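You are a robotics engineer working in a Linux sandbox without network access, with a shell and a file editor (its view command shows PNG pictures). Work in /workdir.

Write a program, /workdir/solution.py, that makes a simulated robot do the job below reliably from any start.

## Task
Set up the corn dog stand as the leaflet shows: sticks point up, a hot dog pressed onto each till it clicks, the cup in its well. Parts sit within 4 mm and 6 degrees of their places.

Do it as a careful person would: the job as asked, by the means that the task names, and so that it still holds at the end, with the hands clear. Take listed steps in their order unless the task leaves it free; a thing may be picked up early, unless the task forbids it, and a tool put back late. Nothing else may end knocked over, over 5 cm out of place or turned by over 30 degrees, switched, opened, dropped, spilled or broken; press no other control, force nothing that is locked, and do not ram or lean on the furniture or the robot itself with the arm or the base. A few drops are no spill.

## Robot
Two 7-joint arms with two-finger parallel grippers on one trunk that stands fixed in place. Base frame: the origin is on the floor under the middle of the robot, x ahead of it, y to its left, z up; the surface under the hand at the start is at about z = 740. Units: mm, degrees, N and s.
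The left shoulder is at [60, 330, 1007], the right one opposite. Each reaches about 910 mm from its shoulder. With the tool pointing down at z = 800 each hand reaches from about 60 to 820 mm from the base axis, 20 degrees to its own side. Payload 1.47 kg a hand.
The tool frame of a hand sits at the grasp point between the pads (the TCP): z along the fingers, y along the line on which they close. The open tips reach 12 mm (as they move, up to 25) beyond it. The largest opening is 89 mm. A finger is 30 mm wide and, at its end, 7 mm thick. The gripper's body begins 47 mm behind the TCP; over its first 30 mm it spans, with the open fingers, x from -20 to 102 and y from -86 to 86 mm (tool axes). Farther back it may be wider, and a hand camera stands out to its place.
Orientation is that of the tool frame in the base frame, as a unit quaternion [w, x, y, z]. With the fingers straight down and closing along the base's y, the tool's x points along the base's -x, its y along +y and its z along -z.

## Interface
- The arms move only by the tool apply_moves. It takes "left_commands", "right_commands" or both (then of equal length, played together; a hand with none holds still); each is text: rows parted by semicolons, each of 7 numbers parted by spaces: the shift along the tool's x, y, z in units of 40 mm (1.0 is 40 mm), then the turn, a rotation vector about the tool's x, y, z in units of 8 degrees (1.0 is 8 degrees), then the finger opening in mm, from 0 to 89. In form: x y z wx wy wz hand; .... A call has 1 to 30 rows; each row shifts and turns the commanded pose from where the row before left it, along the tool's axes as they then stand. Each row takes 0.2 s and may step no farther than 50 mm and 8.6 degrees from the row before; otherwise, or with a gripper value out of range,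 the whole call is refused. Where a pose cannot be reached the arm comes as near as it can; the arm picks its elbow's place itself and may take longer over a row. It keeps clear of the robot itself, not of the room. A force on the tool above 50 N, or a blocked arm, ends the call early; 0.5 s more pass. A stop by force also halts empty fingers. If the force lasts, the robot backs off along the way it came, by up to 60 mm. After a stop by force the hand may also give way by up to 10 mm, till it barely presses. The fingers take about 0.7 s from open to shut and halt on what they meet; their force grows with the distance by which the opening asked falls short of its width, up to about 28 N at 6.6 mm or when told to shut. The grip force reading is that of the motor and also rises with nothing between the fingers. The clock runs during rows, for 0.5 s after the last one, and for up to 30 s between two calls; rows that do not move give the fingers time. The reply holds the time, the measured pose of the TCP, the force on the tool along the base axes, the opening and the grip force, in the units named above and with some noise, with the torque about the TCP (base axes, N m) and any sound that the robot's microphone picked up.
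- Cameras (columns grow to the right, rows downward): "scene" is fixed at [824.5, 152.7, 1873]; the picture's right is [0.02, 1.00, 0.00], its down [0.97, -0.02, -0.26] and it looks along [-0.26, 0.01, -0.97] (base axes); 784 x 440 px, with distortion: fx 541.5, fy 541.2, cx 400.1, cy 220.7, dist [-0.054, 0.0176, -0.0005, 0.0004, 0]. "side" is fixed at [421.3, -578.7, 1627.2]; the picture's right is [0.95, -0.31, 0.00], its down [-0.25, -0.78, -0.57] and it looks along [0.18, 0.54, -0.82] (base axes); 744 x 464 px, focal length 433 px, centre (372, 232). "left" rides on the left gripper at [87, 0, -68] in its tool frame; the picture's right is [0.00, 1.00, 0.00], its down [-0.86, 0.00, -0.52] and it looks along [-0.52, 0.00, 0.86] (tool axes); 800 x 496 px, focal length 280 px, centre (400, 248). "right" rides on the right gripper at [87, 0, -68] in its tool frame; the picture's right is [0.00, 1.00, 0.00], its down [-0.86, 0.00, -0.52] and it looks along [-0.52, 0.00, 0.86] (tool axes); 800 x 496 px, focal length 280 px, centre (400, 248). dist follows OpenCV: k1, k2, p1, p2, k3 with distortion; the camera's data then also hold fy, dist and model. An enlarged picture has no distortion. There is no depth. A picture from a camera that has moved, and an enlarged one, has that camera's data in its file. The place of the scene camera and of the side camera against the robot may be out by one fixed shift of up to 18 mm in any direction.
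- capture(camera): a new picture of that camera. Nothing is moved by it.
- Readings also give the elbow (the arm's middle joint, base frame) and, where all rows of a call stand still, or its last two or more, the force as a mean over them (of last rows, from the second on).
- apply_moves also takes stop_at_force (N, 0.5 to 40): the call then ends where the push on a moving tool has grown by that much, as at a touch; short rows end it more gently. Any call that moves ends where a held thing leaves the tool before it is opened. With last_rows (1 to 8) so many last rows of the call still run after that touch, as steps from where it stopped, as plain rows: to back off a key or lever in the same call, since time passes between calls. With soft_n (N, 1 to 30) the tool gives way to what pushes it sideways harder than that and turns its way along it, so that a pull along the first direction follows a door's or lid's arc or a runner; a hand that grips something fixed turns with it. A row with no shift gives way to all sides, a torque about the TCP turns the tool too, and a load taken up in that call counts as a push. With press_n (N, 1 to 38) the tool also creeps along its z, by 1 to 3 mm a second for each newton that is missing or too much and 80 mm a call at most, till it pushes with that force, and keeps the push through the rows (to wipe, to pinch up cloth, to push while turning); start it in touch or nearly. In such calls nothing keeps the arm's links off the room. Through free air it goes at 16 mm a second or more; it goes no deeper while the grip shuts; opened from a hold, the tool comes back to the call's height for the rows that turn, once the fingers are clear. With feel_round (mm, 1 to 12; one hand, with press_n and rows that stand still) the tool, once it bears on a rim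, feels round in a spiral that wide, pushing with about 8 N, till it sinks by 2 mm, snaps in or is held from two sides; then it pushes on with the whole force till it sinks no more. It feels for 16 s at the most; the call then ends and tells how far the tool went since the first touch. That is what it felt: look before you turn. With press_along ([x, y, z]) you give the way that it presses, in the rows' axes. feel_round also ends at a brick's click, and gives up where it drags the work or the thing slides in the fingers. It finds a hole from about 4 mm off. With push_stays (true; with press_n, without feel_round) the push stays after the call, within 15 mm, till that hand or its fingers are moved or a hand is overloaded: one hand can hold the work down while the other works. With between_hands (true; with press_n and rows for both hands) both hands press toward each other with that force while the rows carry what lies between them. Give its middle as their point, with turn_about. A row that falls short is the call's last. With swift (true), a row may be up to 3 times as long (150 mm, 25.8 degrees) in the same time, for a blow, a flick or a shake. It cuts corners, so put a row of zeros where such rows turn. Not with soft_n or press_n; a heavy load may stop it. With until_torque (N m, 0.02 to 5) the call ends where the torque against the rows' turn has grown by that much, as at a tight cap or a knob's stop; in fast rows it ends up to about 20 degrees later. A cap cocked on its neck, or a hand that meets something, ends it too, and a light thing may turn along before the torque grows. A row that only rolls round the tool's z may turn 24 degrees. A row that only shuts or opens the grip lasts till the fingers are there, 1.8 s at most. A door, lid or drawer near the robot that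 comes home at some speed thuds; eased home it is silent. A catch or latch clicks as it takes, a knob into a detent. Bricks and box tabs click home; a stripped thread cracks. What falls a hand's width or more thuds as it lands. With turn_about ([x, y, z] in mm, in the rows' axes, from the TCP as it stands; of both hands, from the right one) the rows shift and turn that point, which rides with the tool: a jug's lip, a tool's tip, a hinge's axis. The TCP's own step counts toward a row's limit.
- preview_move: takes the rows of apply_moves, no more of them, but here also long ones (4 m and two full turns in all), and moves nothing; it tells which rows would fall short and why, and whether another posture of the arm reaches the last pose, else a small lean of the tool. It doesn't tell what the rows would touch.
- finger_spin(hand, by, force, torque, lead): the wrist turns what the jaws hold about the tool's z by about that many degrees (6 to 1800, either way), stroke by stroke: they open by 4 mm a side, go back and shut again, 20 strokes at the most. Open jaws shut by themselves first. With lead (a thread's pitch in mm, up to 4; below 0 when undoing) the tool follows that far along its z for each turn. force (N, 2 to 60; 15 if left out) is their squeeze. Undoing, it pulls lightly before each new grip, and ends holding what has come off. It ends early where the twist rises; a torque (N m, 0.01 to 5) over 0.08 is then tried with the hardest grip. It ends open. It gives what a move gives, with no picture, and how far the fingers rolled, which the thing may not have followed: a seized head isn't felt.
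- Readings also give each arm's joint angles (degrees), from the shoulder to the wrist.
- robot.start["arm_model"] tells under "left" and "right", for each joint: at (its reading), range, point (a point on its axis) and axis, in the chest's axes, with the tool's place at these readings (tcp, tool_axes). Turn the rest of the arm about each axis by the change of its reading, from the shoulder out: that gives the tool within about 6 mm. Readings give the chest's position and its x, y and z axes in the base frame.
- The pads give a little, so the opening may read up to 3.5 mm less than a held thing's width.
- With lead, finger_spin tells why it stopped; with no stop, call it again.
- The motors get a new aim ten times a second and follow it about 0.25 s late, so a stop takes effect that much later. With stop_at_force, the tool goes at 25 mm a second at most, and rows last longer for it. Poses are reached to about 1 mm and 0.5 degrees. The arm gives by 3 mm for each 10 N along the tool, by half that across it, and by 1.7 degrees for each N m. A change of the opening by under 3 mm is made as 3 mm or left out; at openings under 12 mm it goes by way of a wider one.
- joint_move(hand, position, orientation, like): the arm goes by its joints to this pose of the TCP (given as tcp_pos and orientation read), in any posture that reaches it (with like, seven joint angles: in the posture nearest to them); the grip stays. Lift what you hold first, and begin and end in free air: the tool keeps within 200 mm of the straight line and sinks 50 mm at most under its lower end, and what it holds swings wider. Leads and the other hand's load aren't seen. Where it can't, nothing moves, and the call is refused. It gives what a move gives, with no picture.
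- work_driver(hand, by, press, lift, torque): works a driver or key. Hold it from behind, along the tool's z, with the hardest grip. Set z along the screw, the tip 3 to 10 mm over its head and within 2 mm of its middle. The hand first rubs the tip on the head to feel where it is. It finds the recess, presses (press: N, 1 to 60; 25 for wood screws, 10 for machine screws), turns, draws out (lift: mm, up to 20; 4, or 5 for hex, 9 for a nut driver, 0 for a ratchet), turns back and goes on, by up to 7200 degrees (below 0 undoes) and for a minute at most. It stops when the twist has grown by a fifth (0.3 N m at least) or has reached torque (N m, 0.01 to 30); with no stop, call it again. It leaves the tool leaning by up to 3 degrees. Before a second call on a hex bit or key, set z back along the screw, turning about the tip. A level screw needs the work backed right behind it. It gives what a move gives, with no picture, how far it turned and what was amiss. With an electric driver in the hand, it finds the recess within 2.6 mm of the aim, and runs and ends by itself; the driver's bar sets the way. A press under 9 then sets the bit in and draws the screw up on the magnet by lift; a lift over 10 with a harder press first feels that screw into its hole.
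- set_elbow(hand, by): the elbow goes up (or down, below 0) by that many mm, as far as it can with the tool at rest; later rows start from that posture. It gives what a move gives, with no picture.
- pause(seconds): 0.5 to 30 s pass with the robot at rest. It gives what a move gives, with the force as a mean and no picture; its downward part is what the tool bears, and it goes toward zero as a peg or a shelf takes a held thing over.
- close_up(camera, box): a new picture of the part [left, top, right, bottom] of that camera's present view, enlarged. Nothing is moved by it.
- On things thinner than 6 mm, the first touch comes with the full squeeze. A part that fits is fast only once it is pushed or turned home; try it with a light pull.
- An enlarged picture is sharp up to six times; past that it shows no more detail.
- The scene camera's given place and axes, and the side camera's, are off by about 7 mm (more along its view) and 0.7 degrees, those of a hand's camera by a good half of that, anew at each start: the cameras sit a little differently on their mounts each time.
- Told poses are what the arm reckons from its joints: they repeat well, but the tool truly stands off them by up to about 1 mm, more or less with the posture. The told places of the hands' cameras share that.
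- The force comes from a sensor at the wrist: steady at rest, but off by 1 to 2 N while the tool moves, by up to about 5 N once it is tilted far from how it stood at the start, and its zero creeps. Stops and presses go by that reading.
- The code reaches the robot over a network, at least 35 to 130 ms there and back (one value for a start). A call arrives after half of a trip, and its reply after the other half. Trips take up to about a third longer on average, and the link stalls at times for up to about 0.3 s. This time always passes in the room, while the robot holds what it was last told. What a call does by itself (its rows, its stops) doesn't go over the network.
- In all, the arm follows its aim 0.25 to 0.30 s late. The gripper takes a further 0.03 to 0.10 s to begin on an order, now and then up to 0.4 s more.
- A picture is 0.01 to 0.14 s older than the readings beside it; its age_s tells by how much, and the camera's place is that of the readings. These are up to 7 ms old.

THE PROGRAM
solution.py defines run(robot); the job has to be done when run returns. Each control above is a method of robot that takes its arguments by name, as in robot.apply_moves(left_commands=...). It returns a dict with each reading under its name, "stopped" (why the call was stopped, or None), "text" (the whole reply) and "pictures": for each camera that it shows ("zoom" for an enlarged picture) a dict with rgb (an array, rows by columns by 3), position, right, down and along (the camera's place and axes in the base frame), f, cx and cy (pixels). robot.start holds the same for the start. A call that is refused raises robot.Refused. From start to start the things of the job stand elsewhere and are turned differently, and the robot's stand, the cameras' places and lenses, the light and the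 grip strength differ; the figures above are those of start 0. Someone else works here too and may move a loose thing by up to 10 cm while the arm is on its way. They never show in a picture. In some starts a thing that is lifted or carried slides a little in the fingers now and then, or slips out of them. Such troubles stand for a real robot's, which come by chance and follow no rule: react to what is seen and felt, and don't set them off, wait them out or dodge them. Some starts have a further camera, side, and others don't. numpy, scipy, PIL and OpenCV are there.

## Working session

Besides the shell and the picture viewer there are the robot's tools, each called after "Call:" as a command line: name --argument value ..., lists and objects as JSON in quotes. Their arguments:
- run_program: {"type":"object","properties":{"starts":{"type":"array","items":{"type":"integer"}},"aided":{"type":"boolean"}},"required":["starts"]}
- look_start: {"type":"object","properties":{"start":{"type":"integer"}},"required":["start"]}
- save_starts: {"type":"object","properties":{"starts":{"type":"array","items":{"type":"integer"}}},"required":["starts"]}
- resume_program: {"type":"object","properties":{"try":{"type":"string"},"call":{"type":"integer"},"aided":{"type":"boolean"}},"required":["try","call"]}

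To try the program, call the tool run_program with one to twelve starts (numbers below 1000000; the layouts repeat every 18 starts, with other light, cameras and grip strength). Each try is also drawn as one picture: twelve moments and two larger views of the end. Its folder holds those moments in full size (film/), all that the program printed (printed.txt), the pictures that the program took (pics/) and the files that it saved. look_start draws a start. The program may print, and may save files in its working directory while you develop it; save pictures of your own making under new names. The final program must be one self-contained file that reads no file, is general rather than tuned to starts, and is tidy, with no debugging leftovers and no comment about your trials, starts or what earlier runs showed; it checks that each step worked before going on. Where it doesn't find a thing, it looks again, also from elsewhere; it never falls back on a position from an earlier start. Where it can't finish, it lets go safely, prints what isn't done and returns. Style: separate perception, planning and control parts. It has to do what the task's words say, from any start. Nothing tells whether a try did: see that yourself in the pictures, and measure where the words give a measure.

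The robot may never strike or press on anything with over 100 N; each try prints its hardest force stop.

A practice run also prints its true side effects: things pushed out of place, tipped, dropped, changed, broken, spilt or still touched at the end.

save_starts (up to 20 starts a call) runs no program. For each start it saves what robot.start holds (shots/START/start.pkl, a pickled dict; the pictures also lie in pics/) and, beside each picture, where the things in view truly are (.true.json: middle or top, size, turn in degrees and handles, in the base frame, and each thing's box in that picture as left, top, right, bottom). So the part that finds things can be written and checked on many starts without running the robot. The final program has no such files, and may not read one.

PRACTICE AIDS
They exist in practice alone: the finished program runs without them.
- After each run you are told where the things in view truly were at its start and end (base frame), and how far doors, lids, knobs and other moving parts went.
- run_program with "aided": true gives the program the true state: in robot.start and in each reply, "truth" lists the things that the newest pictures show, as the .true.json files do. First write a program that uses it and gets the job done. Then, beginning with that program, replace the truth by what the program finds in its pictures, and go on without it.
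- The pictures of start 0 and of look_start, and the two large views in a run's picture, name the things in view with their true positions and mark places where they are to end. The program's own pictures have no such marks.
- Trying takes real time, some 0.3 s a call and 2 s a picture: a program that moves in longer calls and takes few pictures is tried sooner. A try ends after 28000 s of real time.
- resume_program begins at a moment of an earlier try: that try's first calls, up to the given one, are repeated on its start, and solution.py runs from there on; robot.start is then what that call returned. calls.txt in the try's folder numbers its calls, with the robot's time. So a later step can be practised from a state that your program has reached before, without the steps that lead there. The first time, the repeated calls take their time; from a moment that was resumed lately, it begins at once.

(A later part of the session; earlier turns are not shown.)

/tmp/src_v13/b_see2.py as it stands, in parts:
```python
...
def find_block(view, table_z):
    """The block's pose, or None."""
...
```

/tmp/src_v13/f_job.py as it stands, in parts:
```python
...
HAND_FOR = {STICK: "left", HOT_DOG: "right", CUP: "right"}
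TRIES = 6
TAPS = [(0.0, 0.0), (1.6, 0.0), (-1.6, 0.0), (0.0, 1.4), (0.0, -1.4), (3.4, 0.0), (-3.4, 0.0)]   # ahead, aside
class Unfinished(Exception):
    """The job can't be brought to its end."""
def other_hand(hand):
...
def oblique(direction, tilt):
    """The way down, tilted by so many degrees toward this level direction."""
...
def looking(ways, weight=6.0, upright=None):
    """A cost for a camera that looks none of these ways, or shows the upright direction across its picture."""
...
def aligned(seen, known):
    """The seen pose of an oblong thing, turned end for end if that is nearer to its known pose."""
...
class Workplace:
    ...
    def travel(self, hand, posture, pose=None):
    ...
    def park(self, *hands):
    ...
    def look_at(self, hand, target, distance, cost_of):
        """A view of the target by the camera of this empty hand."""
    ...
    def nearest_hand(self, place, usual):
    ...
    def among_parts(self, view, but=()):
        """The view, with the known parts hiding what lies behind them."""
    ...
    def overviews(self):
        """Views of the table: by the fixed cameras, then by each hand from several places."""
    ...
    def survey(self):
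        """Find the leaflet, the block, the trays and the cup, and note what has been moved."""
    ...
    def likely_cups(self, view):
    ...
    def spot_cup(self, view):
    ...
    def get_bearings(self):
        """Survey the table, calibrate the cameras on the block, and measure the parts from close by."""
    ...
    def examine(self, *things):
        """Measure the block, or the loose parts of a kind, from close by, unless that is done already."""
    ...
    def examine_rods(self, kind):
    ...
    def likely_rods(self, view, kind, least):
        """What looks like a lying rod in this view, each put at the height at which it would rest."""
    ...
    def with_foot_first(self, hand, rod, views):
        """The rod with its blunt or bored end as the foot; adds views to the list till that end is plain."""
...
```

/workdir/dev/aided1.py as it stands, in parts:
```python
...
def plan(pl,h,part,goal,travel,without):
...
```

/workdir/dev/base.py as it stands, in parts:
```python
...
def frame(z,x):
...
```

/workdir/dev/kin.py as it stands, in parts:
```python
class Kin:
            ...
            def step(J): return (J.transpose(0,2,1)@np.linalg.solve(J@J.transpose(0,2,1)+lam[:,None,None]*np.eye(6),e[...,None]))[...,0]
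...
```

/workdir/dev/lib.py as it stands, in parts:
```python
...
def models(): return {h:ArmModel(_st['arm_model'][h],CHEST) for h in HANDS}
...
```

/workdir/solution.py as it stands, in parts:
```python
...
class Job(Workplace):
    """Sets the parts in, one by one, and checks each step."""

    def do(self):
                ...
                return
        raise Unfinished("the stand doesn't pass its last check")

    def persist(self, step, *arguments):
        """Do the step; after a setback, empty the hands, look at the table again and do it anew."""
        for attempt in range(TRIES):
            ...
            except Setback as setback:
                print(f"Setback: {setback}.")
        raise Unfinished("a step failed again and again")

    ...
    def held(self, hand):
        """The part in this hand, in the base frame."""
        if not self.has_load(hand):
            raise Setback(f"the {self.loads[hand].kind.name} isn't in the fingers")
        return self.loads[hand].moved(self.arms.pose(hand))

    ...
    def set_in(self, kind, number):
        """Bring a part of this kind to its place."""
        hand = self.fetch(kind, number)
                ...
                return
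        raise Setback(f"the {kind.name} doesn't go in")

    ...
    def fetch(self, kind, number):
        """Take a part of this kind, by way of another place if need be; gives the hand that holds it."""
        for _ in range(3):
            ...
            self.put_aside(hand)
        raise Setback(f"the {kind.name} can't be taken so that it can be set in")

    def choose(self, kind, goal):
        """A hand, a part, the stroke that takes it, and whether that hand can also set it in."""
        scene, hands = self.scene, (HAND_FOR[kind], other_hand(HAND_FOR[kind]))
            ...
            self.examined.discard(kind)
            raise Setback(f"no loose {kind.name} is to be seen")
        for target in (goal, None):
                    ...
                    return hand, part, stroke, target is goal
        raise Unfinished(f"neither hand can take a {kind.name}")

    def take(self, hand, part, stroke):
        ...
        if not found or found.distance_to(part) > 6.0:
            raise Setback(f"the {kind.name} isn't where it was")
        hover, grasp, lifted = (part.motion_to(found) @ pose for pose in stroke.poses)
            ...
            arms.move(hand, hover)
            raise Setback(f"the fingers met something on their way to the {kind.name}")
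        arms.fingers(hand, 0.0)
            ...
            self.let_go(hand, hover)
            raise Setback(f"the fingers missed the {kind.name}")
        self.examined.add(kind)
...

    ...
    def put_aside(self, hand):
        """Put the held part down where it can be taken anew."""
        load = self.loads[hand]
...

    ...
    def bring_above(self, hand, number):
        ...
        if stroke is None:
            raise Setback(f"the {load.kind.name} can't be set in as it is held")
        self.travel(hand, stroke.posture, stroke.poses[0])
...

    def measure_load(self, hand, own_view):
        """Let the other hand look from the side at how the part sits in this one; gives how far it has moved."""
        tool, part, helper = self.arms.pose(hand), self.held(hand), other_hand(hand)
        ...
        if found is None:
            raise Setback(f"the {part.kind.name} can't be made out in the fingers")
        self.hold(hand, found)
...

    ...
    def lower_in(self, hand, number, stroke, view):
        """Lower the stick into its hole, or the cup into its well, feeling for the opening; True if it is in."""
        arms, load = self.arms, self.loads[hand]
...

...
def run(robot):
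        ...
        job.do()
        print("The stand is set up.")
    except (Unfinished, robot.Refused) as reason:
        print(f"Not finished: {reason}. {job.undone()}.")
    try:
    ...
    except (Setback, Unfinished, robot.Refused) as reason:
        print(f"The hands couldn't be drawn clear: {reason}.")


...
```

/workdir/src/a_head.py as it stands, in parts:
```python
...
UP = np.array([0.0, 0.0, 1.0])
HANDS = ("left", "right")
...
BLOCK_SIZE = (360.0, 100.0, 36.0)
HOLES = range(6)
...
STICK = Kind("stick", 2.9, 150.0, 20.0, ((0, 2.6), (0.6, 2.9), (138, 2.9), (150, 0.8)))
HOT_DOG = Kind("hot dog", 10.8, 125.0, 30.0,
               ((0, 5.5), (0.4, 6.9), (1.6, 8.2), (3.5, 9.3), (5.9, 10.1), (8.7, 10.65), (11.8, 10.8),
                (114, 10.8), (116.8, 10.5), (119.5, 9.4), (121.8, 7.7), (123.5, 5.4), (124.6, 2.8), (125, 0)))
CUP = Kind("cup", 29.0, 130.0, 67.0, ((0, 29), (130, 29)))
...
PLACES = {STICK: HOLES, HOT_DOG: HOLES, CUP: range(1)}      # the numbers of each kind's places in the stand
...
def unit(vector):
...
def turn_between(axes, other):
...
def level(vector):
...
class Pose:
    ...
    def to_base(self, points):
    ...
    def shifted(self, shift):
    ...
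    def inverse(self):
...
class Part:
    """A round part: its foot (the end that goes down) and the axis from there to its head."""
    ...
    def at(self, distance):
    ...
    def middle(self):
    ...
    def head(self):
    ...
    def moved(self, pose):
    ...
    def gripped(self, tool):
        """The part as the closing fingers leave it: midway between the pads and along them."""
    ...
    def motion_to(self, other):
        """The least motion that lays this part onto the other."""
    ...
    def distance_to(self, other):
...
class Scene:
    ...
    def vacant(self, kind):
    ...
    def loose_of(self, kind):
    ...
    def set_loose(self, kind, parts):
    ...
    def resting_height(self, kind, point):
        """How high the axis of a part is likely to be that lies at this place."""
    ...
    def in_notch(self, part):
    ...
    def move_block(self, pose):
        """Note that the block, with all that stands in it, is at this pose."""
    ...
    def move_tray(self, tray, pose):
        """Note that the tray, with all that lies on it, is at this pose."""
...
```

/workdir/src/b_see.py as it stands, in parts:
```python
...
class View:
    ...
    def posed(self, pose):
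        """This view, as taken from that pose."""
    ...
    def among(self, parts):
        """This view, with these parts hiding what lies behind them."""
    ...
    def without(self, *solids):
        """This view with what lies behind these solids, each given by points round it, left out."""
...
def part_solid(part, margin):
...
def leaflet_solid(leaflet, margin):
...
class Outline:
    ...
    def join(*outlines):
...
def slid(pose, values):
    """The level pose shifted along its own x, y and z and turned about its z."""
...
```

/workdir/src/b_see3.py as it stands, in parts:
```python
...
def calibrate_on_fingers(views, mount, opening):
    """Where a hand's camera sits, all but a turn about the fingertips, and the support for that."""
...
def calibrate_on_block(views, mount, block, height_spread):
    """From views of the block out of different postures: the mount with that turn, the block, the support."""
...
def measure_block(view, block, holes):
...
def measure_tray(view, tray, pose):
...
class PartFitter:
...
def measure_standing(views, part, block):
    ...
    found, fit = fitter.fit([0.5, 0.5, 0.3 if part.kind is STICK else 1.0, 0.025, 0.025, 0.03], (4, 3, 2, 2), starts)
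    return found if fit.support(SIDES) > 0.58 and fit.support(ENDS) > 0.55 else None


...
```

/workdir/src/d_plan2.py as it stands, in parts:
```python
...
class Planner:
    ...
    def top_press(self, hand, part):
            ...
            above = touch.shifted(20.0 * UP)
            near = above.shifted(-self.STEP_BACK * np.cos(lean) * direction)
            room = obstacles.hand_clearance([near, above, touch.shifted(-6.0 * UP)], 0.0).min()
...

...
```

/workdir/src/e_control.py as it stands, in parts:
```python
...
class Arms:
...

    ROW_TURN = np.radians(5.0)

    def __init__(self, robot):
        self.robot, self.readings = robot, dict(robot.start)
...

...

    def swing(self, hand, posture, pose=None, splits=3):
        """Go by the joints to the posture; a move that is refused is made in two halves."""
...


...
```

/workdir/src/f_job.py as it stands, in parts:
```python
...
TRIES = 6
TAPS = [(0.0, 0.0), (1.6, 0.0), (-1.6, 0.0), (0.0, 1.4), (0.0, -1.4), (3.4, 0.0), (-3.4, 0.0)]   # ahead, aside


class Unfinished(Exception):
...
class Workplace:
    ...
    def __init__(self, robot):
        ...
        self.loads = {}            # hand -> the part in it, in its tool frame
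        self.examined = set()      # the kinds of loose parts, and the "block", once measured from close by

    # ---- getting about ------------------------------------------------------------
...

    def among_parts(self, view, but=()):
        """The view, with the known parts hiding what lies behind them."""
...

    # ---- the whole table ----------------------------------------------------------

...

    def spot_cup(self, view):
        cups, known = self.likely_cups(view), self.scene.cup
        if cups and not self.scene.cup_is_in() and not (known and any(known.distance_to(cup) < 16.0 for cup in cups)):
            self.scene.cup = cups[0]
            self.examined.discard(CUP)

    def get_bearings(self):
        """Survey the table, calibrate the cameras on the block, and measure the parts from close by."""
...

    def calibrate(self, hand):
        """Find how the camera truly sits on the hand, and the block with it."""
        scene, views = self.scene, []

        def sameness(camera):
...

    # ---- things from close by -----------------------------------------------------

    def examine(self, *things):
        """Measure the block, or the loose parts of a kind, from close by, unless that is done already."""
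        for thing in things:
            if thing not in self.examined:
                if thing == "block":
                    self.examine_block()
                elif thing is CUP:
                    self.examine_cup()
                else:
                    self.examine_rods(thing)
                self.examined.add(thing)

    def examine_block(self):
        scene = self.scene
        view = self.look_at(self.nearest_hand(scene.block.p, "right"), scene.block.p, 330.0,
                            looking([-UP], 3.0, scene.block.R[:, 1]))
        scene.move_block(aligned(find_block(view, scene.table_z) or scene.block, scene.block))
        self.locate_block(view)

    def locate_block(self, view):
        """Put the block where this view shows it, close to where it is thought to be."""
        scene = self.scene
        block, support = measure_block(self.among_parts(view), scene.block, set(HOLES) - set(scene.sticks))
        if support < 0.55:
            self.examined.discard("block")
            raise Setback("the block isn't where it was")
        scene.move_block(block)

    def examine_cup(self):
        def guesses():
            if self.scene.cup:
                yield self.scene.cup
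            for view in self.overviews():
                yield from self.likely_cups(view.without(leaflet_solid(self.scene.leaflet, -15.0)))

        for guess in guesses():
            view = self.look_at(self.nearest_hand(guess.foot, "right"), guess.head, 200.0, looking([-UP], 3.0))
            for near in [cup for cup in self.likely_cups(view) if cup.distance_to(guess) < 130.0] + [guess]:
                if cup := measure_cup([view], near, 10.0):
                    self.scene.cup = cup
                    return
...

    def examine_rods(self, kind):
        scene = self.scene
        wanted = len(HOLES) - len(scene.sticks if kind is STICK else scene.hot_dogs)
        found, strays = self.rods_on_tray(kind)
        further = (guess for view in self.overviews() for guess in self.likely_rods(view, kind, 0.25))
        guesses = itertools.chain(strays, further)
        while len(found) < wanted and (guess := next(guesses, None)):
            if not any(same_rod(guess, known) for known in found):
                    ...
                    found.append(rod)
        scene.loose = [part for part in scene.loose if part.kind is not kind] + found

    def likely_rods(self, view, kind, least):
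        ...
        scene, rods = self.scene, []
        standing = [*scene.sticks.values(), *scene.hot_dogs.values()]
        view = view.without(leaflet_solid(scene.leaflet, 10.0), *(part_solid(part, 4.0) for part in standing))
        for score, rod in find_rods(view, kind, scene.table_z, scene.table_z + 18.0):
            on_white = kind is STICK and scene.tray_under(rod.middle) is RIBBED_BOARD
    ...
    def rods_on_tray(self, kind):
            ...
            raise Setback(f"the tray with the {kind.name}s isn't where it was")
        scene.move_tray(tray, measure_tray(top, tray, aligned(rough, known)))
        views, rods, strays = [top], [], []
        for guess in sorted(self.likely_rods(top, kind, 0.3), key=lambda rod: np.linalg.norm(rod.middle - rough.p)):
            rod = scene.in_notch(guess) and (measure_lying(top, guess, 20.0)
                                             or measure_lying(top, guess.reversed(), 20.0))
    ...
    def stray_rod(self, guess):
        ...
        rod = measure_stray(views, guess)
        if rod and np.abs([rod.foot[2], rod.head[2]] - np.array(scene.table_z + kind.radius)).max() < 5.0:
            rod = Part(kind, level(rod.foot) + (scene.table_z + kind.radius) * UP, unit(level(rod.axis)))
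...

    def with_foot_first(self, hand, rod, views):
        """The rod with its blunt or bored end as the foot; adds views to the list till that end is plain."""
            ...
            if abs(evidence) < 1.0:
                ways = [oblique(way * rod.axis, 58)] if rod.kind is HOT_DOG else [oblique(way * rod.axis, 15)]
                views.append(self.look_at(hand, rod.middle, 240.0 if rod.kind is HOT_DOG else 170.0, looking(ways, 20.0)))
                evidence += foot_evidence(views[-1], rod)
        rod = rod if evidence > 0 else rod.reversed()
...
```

```bash
cd /workdir && python - <<'EOF'
def sub(path, old, new, count=1):
    s=open(path).read()
    assert old in s, (path, old[:60])
    open(path,'w').write(s.replace(old,new,count))
def between(path, a, b, new):
    s=open(path).read(); i=s.index(a); j=s.index(b,i) if b else len(s)
    open(path,'w').write(s[:i]+new+s[j:])
D='src/d_plan2.py'
sub(D,"above.shifted(-self.STEP_BACK * np.cos(lean) * direction)","above.shifted(-self.STEP_BACK * direction)")
sub('src/b_see3.py',"fit.support(SIDES) > 0.58 and fit.support(ENDS) > 0.55","fit.support(SIDES) > 0.58 and fit.support(ENDS) > 0.4")
F='src/f_job.py'
sub(F,'''TAPS = [(0.0, 0.0), (1.6, 0.0), (-1.6, 0.0), (0.0, 1.4), (0.0, -1.4), (3.4, 0.0), (-3.4, 0.0)]   # ahead, aside
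''','''TAPS = [(0.0, 0.0), (1.6, 0.0), (-1.6, 0.0), (0.0, 1.4), (0.0, -1.4), (3.4, 0.0), (-3.4, 0.0)]   # ahead, aside
LEAN_LIMITS = (2.0, 3.2, 3.2, 3.2)      # how far a hot dog's middle may be off its hole, check by check
''')
sub(F,'''        self.examined = set()      # the kinds of loose parts, and the "block", once measured from close by
''','''        self.examined = {"stand"}  # what is known from close by: "block", "stand", the kinds of loose parts
        self.pressed = set()       # the places of the hot dogs that are pressed home
''')
between(F,"    def among_parts(","    # ---- the whole table",'''    def among_parts(self, view, but=None):
        """The view, with the known parts hiding what lies behind them."""
        return view.among([part for part in self.scene.parts() if part is not but]
                          + [load.moved(self.arms.pose(hand)) for hand, load in self.loads.items()])

''')
between(F,"    def spot_cup(","    def get_bearings(",'''    def spot_cup(self, view):
        cups, known = self.likely_cups(view), self.scene.loose_of(CUP)
        if cups and self.scene.vacant(CUP) and not any(a.distance_to(b) < 16.0 for a in cups for b in known):
            self.scene.set_loose(CUP, cups[:1])
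            self.examined.discard(CUP)

''')
between(F,"        scene, views = self.scene, []\n","    # ---- things from close by",'''        scene, told, views = self.scene, self.cameras.mounts[hand], []

        def sameness(camera):
            alike = sum(np.exp(-(turn_between(camera.R, view.pose.R) / 1.1) ** 2) for view in views)
            return 4.0 * alike + 4.0 * (1.0 + camera.R[2, 2])

        for _ in range(4):
            views.append(self.look_at(hand, scene.block.p, 260.0, sameness))
        rough_mount, support = calibrate_on_fingers(views, told, self.arms.width(hand))
        if support < 0.6:
            raise Setback(f"the {hand} camera doesn't show its fingers")
        views = [view.posed(view.pose @ told.inverse() @ rough_mount) for view in views]
        rough = find_block(views[0], scene.table_z) or scene.block
        mount, block, support = max((calibrate_on_block(views, rough_mount, slid(rough, [0.0, 0.0, 0.0, yaw]), 10.0)
                                     for yaw in (0.0, np.pi)), key=lambda result: result[2])
        if abs(block.p[2] - rough.p[2]) < 5.0:      # the table's height as known is better than as measured
            mount, block, support = calibrate_on_block(views, rough_mount, aligned(rough, block), 0.02)
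        if support < 0.75:
            raise Setback("the block isn't seen alike from all sides")
        scene.table_z = block.p[2] - BLOCK_SIZE[2]
        scene.move_block(block)
        self.examined.add("block")
        self.cameras.mounts[hand] = mount
        self.cameras.calibrated.add(hand)

''')
between(F,"    def examine(self","    def examine_rods(",'''    def examine(self, *things):
        """Measure the block, the stand or the loose parts of a kind from close by, unless that is done already."""
        ways = {"block": self.examine_block, "stand": self.examine_stand, CUP: self.examine_cup,
                STICK: lambda: self.examine_rods(STICK), HOT_DOG: lambda: self.examine_rods(HOT_DOG)}
        for thing in things:
            if thing not in self.examined:
                ways[thing]()
                self.examined.add(thing)

    def examine_block(self):
        scene = self.scene
        view = self.look_at(self.nearest_hand(scene.block.p, "right"), scene.block.p, 330.0,
                            looking([-UP], 3.0, scene.block.R[:, 1]))
        scene.move_block(aligned(find_block(view, scene.table_z) or scene.block, scene.block))
        self.locate_block(view)

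    def block_in(self, view):
        """Where this view shows the block, close to where it is thought to be."""
        scene = self.scene
        guess = scene.block.shifted((scene.table_z + BLOCK_SIZE[2] - scene.block.p[2]) * UP)
        block, support = measure_block(self.among_parts(view), guess, scene.vacant(STICK))
        if support < 0.55:
            self.examined.discard("block")
            raise Setback("the block isn't where it was")
        return block

    def locate_block(self, view):
        """Put the block where the arm that took this view reckons it, so that its small errors cancel."""
        self.scene.move_block(self.block_in(view))

    def tied_to_block(self, view):
        """The view, posed so that it shows the block just where it is thought to be."""
        return view.posed(self.scene.block @ self.block_in(view).inverse() @ view.pose)

    def examine_stand(self):
        """Look at the stand from two sides: note how its parts lean, and which of them aren't there."""
        self.examine("block")
        scene = self.scene
        along, across = scene.block.R[:, 0], scene.block.R[:, 1]
        views = [self.look_at(self.nearest_hand(scene.block.p, "right"), scene.block.p + 90.0 * UP, 300.0,
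                              looking([oblique(way * (across + skew * along), 55) for way in (1, -1)]))
                 for skew in (0.7, -0.7)]
        self.locate_block(views[-1])
        views = [self.tied_to_block(view) for view in views]
        for kind, number in list(scene.stand):
            if kind is STICK and (HOT_DOG, number) in scene.stand:
                continue
            if found := self.measure_placed(kind, number, views):
                scene.stand[kind, number] = found
            elif (kind, number) in self.pressed:
                print("A hot dog that has clicked can't be made out on its stick.")
            else:
                del scene.stand[kind, number]
                self.examined.discard(kind)

    def measure_placed(self, kind, number, views):
        """The part that these views show in this place of the stand, or None."""
        scene, goal = self.scene, self.scene.goal(kind, number)
        views = [self.among_parts(view, but=scene.stand.get((kind, number))) for view in views]
        return measure_cup(views, goal, 5.0) if kind is CUP else measure_standing(views, goal, scene.block)

    def examine_cup(self):
        def guesses():
            yield from self.scene.loose_of(CUP)
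            for view in self.overviews():
                yield from self.likely_cups(view.without(leaflet_solid(self.scene.leaflet, -15.0)))

        for guess in guesses():
            view = self.look_at(self.nearest_hand(guess.foot, "right"), guess.head, 200.0, looking([-UP], 3.0))
            for near in [cup for cup in self.likely_cups(view) if cup.distance_to(guess) < 130.0] + [guess]:
                if cup := measure_cup([view], near, 10.0):
                    return self.scene.set_loose(CUP, [cup])
        raise Unfinished("the cup can't be found standing on the table")

''')
sub(F,'''        wanted = len(HOLES) - len(scene.sticks if kind is STICK else scene.hot_dogs)
''','')
sub(F,"while len(found) < wanted and","while len(found) < len(scene.vacant(kind)) and")
sub(F,"        scene.loose = [part for part in scene.loose if part.kind is not kind] + found\n","        scene.set_loose(kind, found)\n")
sub(F,'''        standing = [*scene.sticks.values(), *scene.hot_dogs.values()]
        view = view.without(leaflet_solid(scene.leaflet, 10.0), *(part_solid(part, 4.0) for part in standing))
''','''        standing = [part_solid(part, 4.0) for part in scene.stand.values()]
        view = view.without(leaflet_solid(scene.leaflet, 10.0), *standing)
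''')
between(F,"        scene.move_tray(tray, measure_tray(top","            rod = scene.in_notch(guess)",'''        scene.move_tray(tray, aligned(rough, known))
        guesses = sorted(self.likely_rods(top, kind, 0.3), key=lambda rod: np.linalg.norm(rod.middle - rough.p))
        bare = top.without(*(part_solid(guess, 5.0) for guess in guesses))
        scene.move_tray(tray, measure_tray(bare, tray, scene.trays[tray]))
        views, rods, strays = [top], [], []
        for guess in guesses:
''')
between(F,"        if rod and np.abs([rod.foot[2]","    def with_foot_first",'''        if rod is None:
            return None
        height = scene.resting_height(kind, rod.middle)
        if max(abs(rod.foot[2] - height), abs(rod.head[2] - height)) < 4.0:
            rod = Part(kind, level(rod.foot) + height * UP, unit(level(rod.axis)))
        return self.with_foot_first(hand, rod, views)

''')
sub(F,'''                ways = [oblique(way * rod.axis, 58)] if rod.kind is HOT_DOG else [oblique(way * rod.axis, 15)]
                views.append(self.look_at(hand, rod.middle, 240.0 if rod.kind is HOT_DOG else 170.0, looking(ways, 20.0)))
''','''                tilt, distance = (15, 170.0) if rod.kind is STICK else (58, 240.0)
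                views.append(self.look_at(hand, rod.middle, distance, looking([oblique(way * rod.axis, tilt)], 20.0)))
''')
EOF
cat > src/g_job2.py <<'EOF'


class Job(Workplace):
    """Sets the parts in, one by one, and checks each step."""

    def do(self):
        self.persist(self.get_bearings)
        self.fill(STICK, HOT_DOG)
        for limit in LEAN_LIMITS:
            self.persist(self.examine_stand)
            leaning = [number for (kind, number), part in self.scene.stand.items() if kind is HOT_DOG
                       and np.linalg.norm(level(part.middle - self.scene.goal(kind, number).middle)) > limit]
            if not leaning and not any(map(self.scene.vacant, PLACES)):
                return
            for number in leaning:
                self.persist(self.straighten, number)
            self.fill(STICK, HOT_DOG, CUP)
        raise Unfinished("the stand doesn't pass its last check")

    def fill(self, *kinds):
        """Set in all parts of these kinds, in this order."""
        for _ in range(30):
            if not self.persist(self.fill_next, kinds):
                return
        raise Unfinished("the parts don't stay in their places")

    def fill_next(self, kinds):
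        """Do the step that is due, the far places first; False if there is none."""
        self.examine("stand")
        for kind, number in self.scene.stand:
            if kind is HOT_DOG and (kind, number) not in self.pressed:
                self.press_home(number)
                return True
        for kind in kinds:
            if vacant := self.scene.vacant(kind):
                shoulder = self.arms.models[HAND_FOR[kind]].points[0]
                self.set_in(kind, max(vacant, key=lambda n: np.linalg.norm(self.scene.goal(kind, n).foot - shoulder)))
                return True
        return False

    def persist(self, step, *arguments):
        """Do the step; after a setback, empty the hands, look at the table again and do it anew."""
        for attempt in range(TRIES):
            try:
                if attempt:
                    self.empty_hands()
                    self.survey()
                return step(*arguments)
            except Setback as setback:
                print(f"Setback: {setback}.")
        raise Unfinished("a step failed again and again")

    def set_in(self, kind, number):
        """Bring a part of this kind to its place."""
        hand = self.fetch(kind, number)
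        for attempt, ahead in enumerate((0.0, 2.0, -2.0)):
            stroke, view = self.bring_near(hand, number)
            found, steady = check_in_hand(view, self.held(hand), self.arms.pose(hand))
            if steady and not attempt:
                self.hold(hand, found)
            elif self.measure_load(hand, view) > 3.0:
                stroke, view = self.bring_near(hand, number)
            if kind is HOT_DOG:
                is_in = self.press_on(hand, number, stroke, view, ahead)
            else:
                is_in = self.lower_in(hand, number, stroke)
            if is_in:
                return
        self.examined.discard("stand")
        raise Setback(f"the {kind.name} doesn't go in")

    # ---- what the hands hold --------------------------------------------------------

    def has_load(self, hand):
        width = 2 * self.loads[hand].kind.radius
        return abs(self.arms.width(hand) - width) < 1.2 + 0.12 * width

    def held(self, hand):
        """The part in this hand, in the base frame."""
        if not self.has_load(hand):
            raise Setback(f"the {self.loads[hand].kind.name} isn't in the fingers")
        return self.loads[hand].moved(self.arms.pose(hand))

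    def hold(self, hand, part):
        self.loads[hand] = part.moved(self.arms.pose(hand).inverse())

    def let_go(self, hand, way_out):
        self.arms.fingers(hand, self.loads.pop(hand).kind.opening)
        self.arms.move(hand, self.arms.pose(hand).shifted(way_out))

    def empty_hands(self):
        """Put down what the hands hold; a part that was lost over its place counts as there till that is seen."""
        for hand, load in list(self.loads.items()):
            if self.has_load(hand):
                self.put_aside(hand)
                continue
            tool = self.arms.pose(hand)
            self.let_go(hand, -Planner.BACK_OFF * tool.R[:, 2])
            self.examined.discard(load.kind)
            for number in self.scene.vacant(load.kind):
                goal = self.scene.goal(load.kind, number)
                if np.linalg.norm(level(tool.to_base(load.foot) - goal.foot)) < 20.0:
                    self.scene.stand[load.kind, number] = goal
                    self.examined.discard("stand")

    def put_aside(self, hand):
        """Put the held part down where it can be taken anew."""
        kind = self.loads[hand].kind
        stroke = self.planner.set_down(hand, self.loads[hand], None)
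        if stroke is None:
            raise Unfinished(f"there is no place to put the {kind.name} down")
        _, above, down, away = stroke.poses
        self.travel(hand, stroke.posture, above)
        if self.arms.move(hand, down.shifted(8.0 * UP), stop_at=4.0):
            self.arms.move(hand, down.shifted(-8.0 * (kind is CUP) * UP), 2.0, stop_at=3.0)
        part = self.held(hand)
        self.let_go(hand, away.p - down.p)
        self.scene.loose.append(Part(CUP, level(part.foot) + self.scene.table_z * UP, UP) if kind is CUP else part)
        self.examined.discard(kind)

    # ---- taking ---------------------------------------------------------------------

    def fetch(self, kind, number):
        """Take a part of this kind, by way of another place if need be; gives the hand that holds it."""
        for _ in range(3):
            self.examine("block", kind)
            hand, part, stroke, direct = self.choose(kind, self.scene.goal(kind, number))
            self.take(hand, part, stroke)
            if direct:
                return hand
            self.put_aside(hand)
        raise Setback(f"the {kind.name} can't be taken so that it can be set in")

    def choose(self, kind, goal):
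        """A hand, a part, the stroke that takes it, and whether that hand can also set it in."""
        scene, hands = self.scene, (HAND_FOR[kind], other_hand(HAND_FOR[kind]))
        parts = sorted(scene.loose_of(kind), key=lambda part: (scene.in_notch(part), part.middle[0]))
        if not parts:
            self.examined.discard(kind)
            raise Setback(f"no loose {kind.name} is to be seen")
        for target, part in itertools.product((goal, None), parts):
            plans = []
            for hand in hands:
                if not plans or min(plans)[0] > 3.0:
                    self.park(other_hand(hand))
                    if plan := self.planner.transfer(hand, part, target):
                        plans.append((plan[0] + 1.5 * hands.index(hand), hand, plan[1]))
            if plans:
                _, hand, stroke = min(plans)
                return hand, part, stroke, target is goal
        raise Unfinished(f"neither hand can take a {kind.name}")

    def take(self, hand, part, stroke):
        arms, kind = self.arms, part.kind
        self.park(other_hand(hand))
        arms.fingers(hand, 89.0 if kind is CUP else kind.opening)
        self.travel(hand, stroke.posture, stroke.poses[0])
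        view = self.cameras.look(hand)
        self.examined.discard(kind)      # till the part is safely in the fingers
        found = measure_cup([view], part, 5.0) if kind is CUP else measure_lying(view, part, 5.0)
        if not found or found.distance_to(part) > 6.0:
            raise Setback(f"the {kind.name} isn't where it was")
        hover, grasp, lifted = (part.motion_to(found) @ pose for pose in stroke.poses)
        arms.move(hand, hover)
        if not arms.move(hand, grasp, stop_at=4.0) and np.linalg.norm(arms.pose(hand).p - grasp.p) > 3.0:
            arms.move(hand, hover)
            raise Setback(f"the fingers met something on their way to the {kind.name}")
        arms.fingers(hand, 0.0)
        self.hold(hand, found.gripped(arms.pose(hand)))
        if not self.has_load(hand):
            self.let_go(hand, hover.p - grasp.p)
            raise Setback(f"the fingers missed the {kind.name}")
        self.examined.add(kind)
        self.scene.loose.remove(part)
        self.hold(hand, check_in_hand(self.cameras.look(hand), self.held(hand), arms.pose(hand))[0])
        arms.move(hand, lifted)
        self.held(hand)

    # ---- carrying -------------------------------------------------------------------

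    def bring_near(self, hand, number):
        """Carry the held part near to its place: the stroke that sets it in, and the view from there."""
        load = self.loads[hand]
        stroke = self.planner.set_down(hand, load, self.scene.goal(load.kind, number))
        if stroke is None:
            raise Setback(f"the {load.kind.name} can't be set in as it is held")
        self.travel(hand, stroke.posture, stroke.poses[0])
        view = self.cameras.look(hand)
        self.locate_block(view)
        return stroke, view

    def measure_load(self, hand, own_view):
        """Let the other hand look from the side at how the part sits in this one; gives how far it has moved."""
        tool, part, helper = self.arms.pose(hand), self.held(hand), other_hand(hand)
        side_view = self.look_at(helper, part.at(50.0), 230.0,
                                 looking([oblique(way * tool.R[:, 1], 70) for way in (1, -1)]))
        self.park(helper)
        side_view = self.tied_to_block(side_view).among(self.scene.parts())
        found = measure_in_hand(own_view, side_view, part, tool)
        if found is None:
            raise Setback(f"the {part.kind.name} can't be made out in the fingers")
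        self.hold(hand, found)
        return found.distance_to(part)

    # ---- setting in -----------------------------------------------------------------

    def lower_in(self, hand, number, stroke):
        """Lower the stick into its hole, or the cup into its well, feeling for the opening; True if it is in."""
        arms, kind = self.arms, self.loads[hand].kind
        goal, depth, direction = self.scene.goal(kind, number), ENGAGEMENT[kind], facing(stroke.poses[2])
        seated = pose_for(self.loads[hand], goal, direction)
        for ahead, aside in TAPS:
            trial = seated.shifted(ahead * direction + aside * np.cross(UP, direction))
            touched = (arms.move(hand, trial.shifted((depth + 5.0) * UP), 5.0, stop_at=4.0)
                       and not arms.move(hand, trial.shifted(-12.0 * UP), 2.5, stop_at=5.0))
            if touched and self.held(hand).foot[2] < goal.foot[2] + depth - 15.0:
                self.let_go(hand, stroke.poses[3].p - stroke.poses[2].p)
                self.confirm(hand, kind, number)
                return True
            arms.move_to_height(hand, seated.p[2] + depth + (12.0 if touched else 20.0))
            if not touched:
                break
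        return False

    def confirm(self, hand, kind, number):
        """See that the part that was let go stands in its place; if that isn't plain, the stand is looked over."""
        found = self.measure_placed(kind, number, [self.cameras.look(hand)])
        self.scene.stand[kind, number] = found or self.scene.goal(kind, number)
        if not found:
            self.examined.discard("stand")

    def press_on(self, hand, number, stroke, near_view, ahead):
        """Slip the hot dog over its stick's point and press it down; True if it is on the stick."""
        arms, scene, load = self.arms, self.scene, self.loads[hand]
        goal, stick, direction = scene.goal(HOT_DOG, number), scene.stand[STICK, number], facing(stroke.poses[2])
        seated = pose_for(load, goal, direction)
        above = seated.shifted((ENGAGEMENT[HOT_DOG] + 20.0) * UP)
        views = [self.among_parts(near_view, but=stick)]
        arms.move(hand, above)
        views.append(self.among_parts(self.cameras.look(hand), but=stick))
        stick = measure_standing(views, scene.goal(STICK, number), scene.block) or stick
        on_point = pose_for(load, Part(HOT_DOG, stick.head + ahead * direction, UP), direction)
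        clicks = arms.clicks
        is_on = (arms.move(hand, on_point.shifted(8.0 * UP), 5.0, stop_at=3.0)
                 and arms.move(hand, on_point.shifted(-16.0 * UP), 4.0, stop_at=3.0)
                 and not arms.move(hand, seated.shifted(-10.0 * UP), 4.0, stop_at=4.0)
                 and self.held(hand).foot[2] < goal.foot[2] + 12.0)
        if not is_on and arms.clicks == clicks:
            arms.move_to_height(hand, above.p[2])
            return False
        if arms.clicks > clicks or arms.push_till_click(hand, (20.0, 28.0)):
            self.pressed.add((HOT_DOG, number))
        scene.stand[HOT_DOG, number] = goal
        arms.move(hand, seated.shifted((arms.pose(hand).p[2] + 1.5 - seated.p[2]) * UP), loaded=True)
        self.let_go(hand, stroke.poses[3].p - stroke.poses[2].p)
        return True

    def approach_hot_dog(self, number, plan, opening):
        """Bring either hand to the start of the stroke that plan gives: the hand and the stroke's poses, or None."""
        known = self.scene.stand[HOT_DOG, number]
        for hand in ("right", "left"):
            self.park(other_hand(hand))
            if stroke := plan(hand, known):
                self.arms.fingers(hand, opening)
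                self.travel(hand, stroke.posture, stroke.poses[0])
                self.locate_block(self.cameras.look(hand))
                motion = known.motion_to(self.scene.stand[HOT_DOG, number])
                return hand, [motion @ pose for pose in stroke.poses]
        return None

    def press_home(self, number):
        """Press on the top of a hot dog that is on its stick but hasn't clicked."""
        self.examine("block")
        approach = self.approach_hot_dog(number, self.planner.top_press, 0.0)
        if approach is None:
            raise Unfinished("a hot dog that hasn't clicked is out of reach")
        arms, (hand, (_, above, touch)) = self.arms, approach
        arms.move(hand, above)
        touched = not arms.move(hand, touch.shifted(-12.0 * UP), 2.5, stop_at=4.0)
        clicked = touched and arms.push_till_click(hand, (20.0, 28.0, 34.0))
        arms.move_to_height(hand, above.p[2])
        if not touched:
            self.examined.discard("stand")
            raise Setback("the hot dog isn't on its stick")
        if not clicked:
            print("A hot dog is pressed down as hard as is safe, but no click was heard.")
        self.pressed.add((HOT_DOG, number))

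    def straighten(self, number):
        """Take light hold of a hot dog that leans with its stick, and leave it upright."""
        self.examine("block")
        approach = self.approach_hot_dog(number, self.planner.regrip, HOT_DOG.opening)
        if approach is None:
            return
        arms, (hand, (away, grasp)) = self.arms, approach
        if arms.move(hand, grasp, 5.0, stop_at=3.0):
            arms.fingers(hand, 20.0)
            tool, goal = arms.pose(hand), self.scene.goal(HOT_DOG, number)
            load = self.scene.stand[HOT_DOG, number].gripped(tool).moved(tool.inverse())
            upright = pose_for(load, goal, facing(tool))
            upright = upright.shifted((tool.p[2] - upright.p[2]) * UP)
            for _ in range(3):
                if np.linalg.norm(level(arms.pose(hand).p - upright.p)) > 0.4:
                    arms.move(hand, upright)
            arms.fingers(hand, HOT_DOG.opening)
            self.scene.stand[HOT_DOG, number] = goal
        arms.move(hand, arms.pose(hand).shifted(away.p - grasp.p))

    # ---- the end --------------------------------------------------------------------

    def withdraw(self):
        self.empty_hands()
        self.park(*HANDS)

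    def undone(self):
        counts = [f"{len(self.scene.vacant(kind))} {kind.name}(s)" for kind in PLACES]
        unpressed = sum(place[0] is HOT_DOG and place not in self.pressed for place in self.scene.stand)
        return f"Not set in: {', '.join(counts)}; not pressed home: {unpressed} hot dog(s)"


def run(robot):
    job = Job(robot)
    try:
        job.do()
        print("The stand is set up.")
    except (Unfinished, robot.Refused) as reason:
        print(f"Not finished: {reason}. {job.undone()}.")
    try:
        job.withdraw()
    except (Setback, Unfinished, robot.Refused) as reason:
        print(f"The hands couldn't be drawn clear: {reason}.")
EOF
python - <<'EOF'
E='/workdir/src/e_control.py'
s=open(E).read()
s=s.replace('''    def swing(self''','''    def push_till_click(self, hand, forces):
        """From a touch, push down with each of these forces in turn till a click is heard; True if it is."""
        clicks = self.clicks
        for force in forces:
            self.move_to_height(hand, self.pose(hand).p[2] - self.GIVE * force, step=2.0, stop_at=force)
            if self.clicks > clicks:
                return True
        return False

    def swing(self''',1).replace('''    ROW_TURN = np.radians(5.0)
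''','''    ROW_TURN = np.radians(5.0)
    GIVE = 1.2          # how far the aim has to go beyond a touch for each newton, at the most
''')
open(E,'w').write(s)
EOF
tail -c 300 src/f_job.py; head -c 100 src/g_job2.py | od -c | head -3
```

```text
(58, 240.0)
                views.append(self.look_at(hand, rod.middle, distance, looking([oblique(way * rod.axis, tilt)], 20.0)))
                evidence += foot_evidence(views[-1], rod)
        rod = rod if evidence > 0 else rod.reversed()
        return measure_lying(views[0], rod, 12.0) or rod
0000000  \n  \n   c   l   a   s   s       J   o   b   (   W   o   r   k
0000020   p   l   a   c   e   )   :  \n                   "   "   "   S
0000040   e   t   s       t   h   e       p   a   r   t   s       i   n
```

```bash
cd /workdir && tail -5 runs/013_start1/printed.txt | cut -c1-200; ls runs/013_start1/pics | head -5; ls runs/013_start1/pics | wc -l; ls runs/013_start1/film; python - <<'EOF'
import pickle,glob
f=sorted(glob.glob('/workdir/runs/013_start1/*inspect*.pkl'))[-1]
d=pickle.load(open(f,'rb'))
for t in d['truth'][:6]: print(t)
print(len(d['truth']))
EOF
```

```text
  912    0.0 PIC 201_confirm right
        . measure_standing hot dog mid [746.  -40.8 895.3] ax [-1.  0. 57.] g0.99 err [3.  1.2 0.3] tilt 2 73/74 11/11 11/11 v[-0.  -0.2  0.3 -0.4 -1.2 -0.9] 
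Not finished: the stand doesn't pass its last check. 0 sticks and 0 hot dogs are not set in; the cup is in its well.
  913 1283.0 J park<withdraw        r [ 616.3 -529.8  988.9] F [0.5, -1.1, -0.4] w 29.6 0.1  
  914 1286.1 J park<withdraw        r [ 340.4 -620.6 1071.3] F [-0.3, 0.7, -0.4] w 29.6 0.0  
000_left.json
000_left.png
000_right.json
000_right.png
000_scene.json
410
00_0s.png
01_47s.png
02_88s.png
03_141s.png
04_217s.png
05_337s.png
06_463s.png
07_617s.png
08_752s.png
09_928s.png
10_1084s.png
11_1286s.png
{'name': 'skewer block', 'centre': [725.0, 30.0, 758.0], 'size': [360.0, 100.0, 36.0], 'yaw': -73.0, 'tilt': 0, 'foot_top_z': [740.0, 776.0]}
{'name': 'pointed stick', 'centre': [746.0, -43.0, 821.0], 'size': [6.0, 6.0, 150.0], 'yaw': -55.0, 'tilt': 1, 'foot_top_z': [746.0, 896.0]}
{'name': 'pointed stick', 'centre': [734.0, 0.0, 821.0], 'size': [6.0, 6.0, 150.0], 'yaw': -48.0, 'tilt': 2, 'foot_top_z': [746.0, 896.0]}
{'name': 'pointed stick', 'centre': [718.0, 45.0, 821.0], 'size': [6.0, 6.0, 150.0], 'yaw': -52.0, 'tilt': 2, 'foot_top_z': [746.0, 896.0]}
{'name': 'pointed stick', 'centre': [708.0, 91.0, 821.0], 'size': [6.0, 6.0, 150.0], 'yaw': -80.0, 'tilt': 2, 'foot_top_z': [746.0, 896.0]}
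{'name': 'pointed stick', 'centre': [690.0, 135.0, 821.0], 'size': [6.0, 6.0, 150.0], 'yaw': -102.0, 'tilt': 2, 'foot_top_z': [746.0, 896.0]}
16
```

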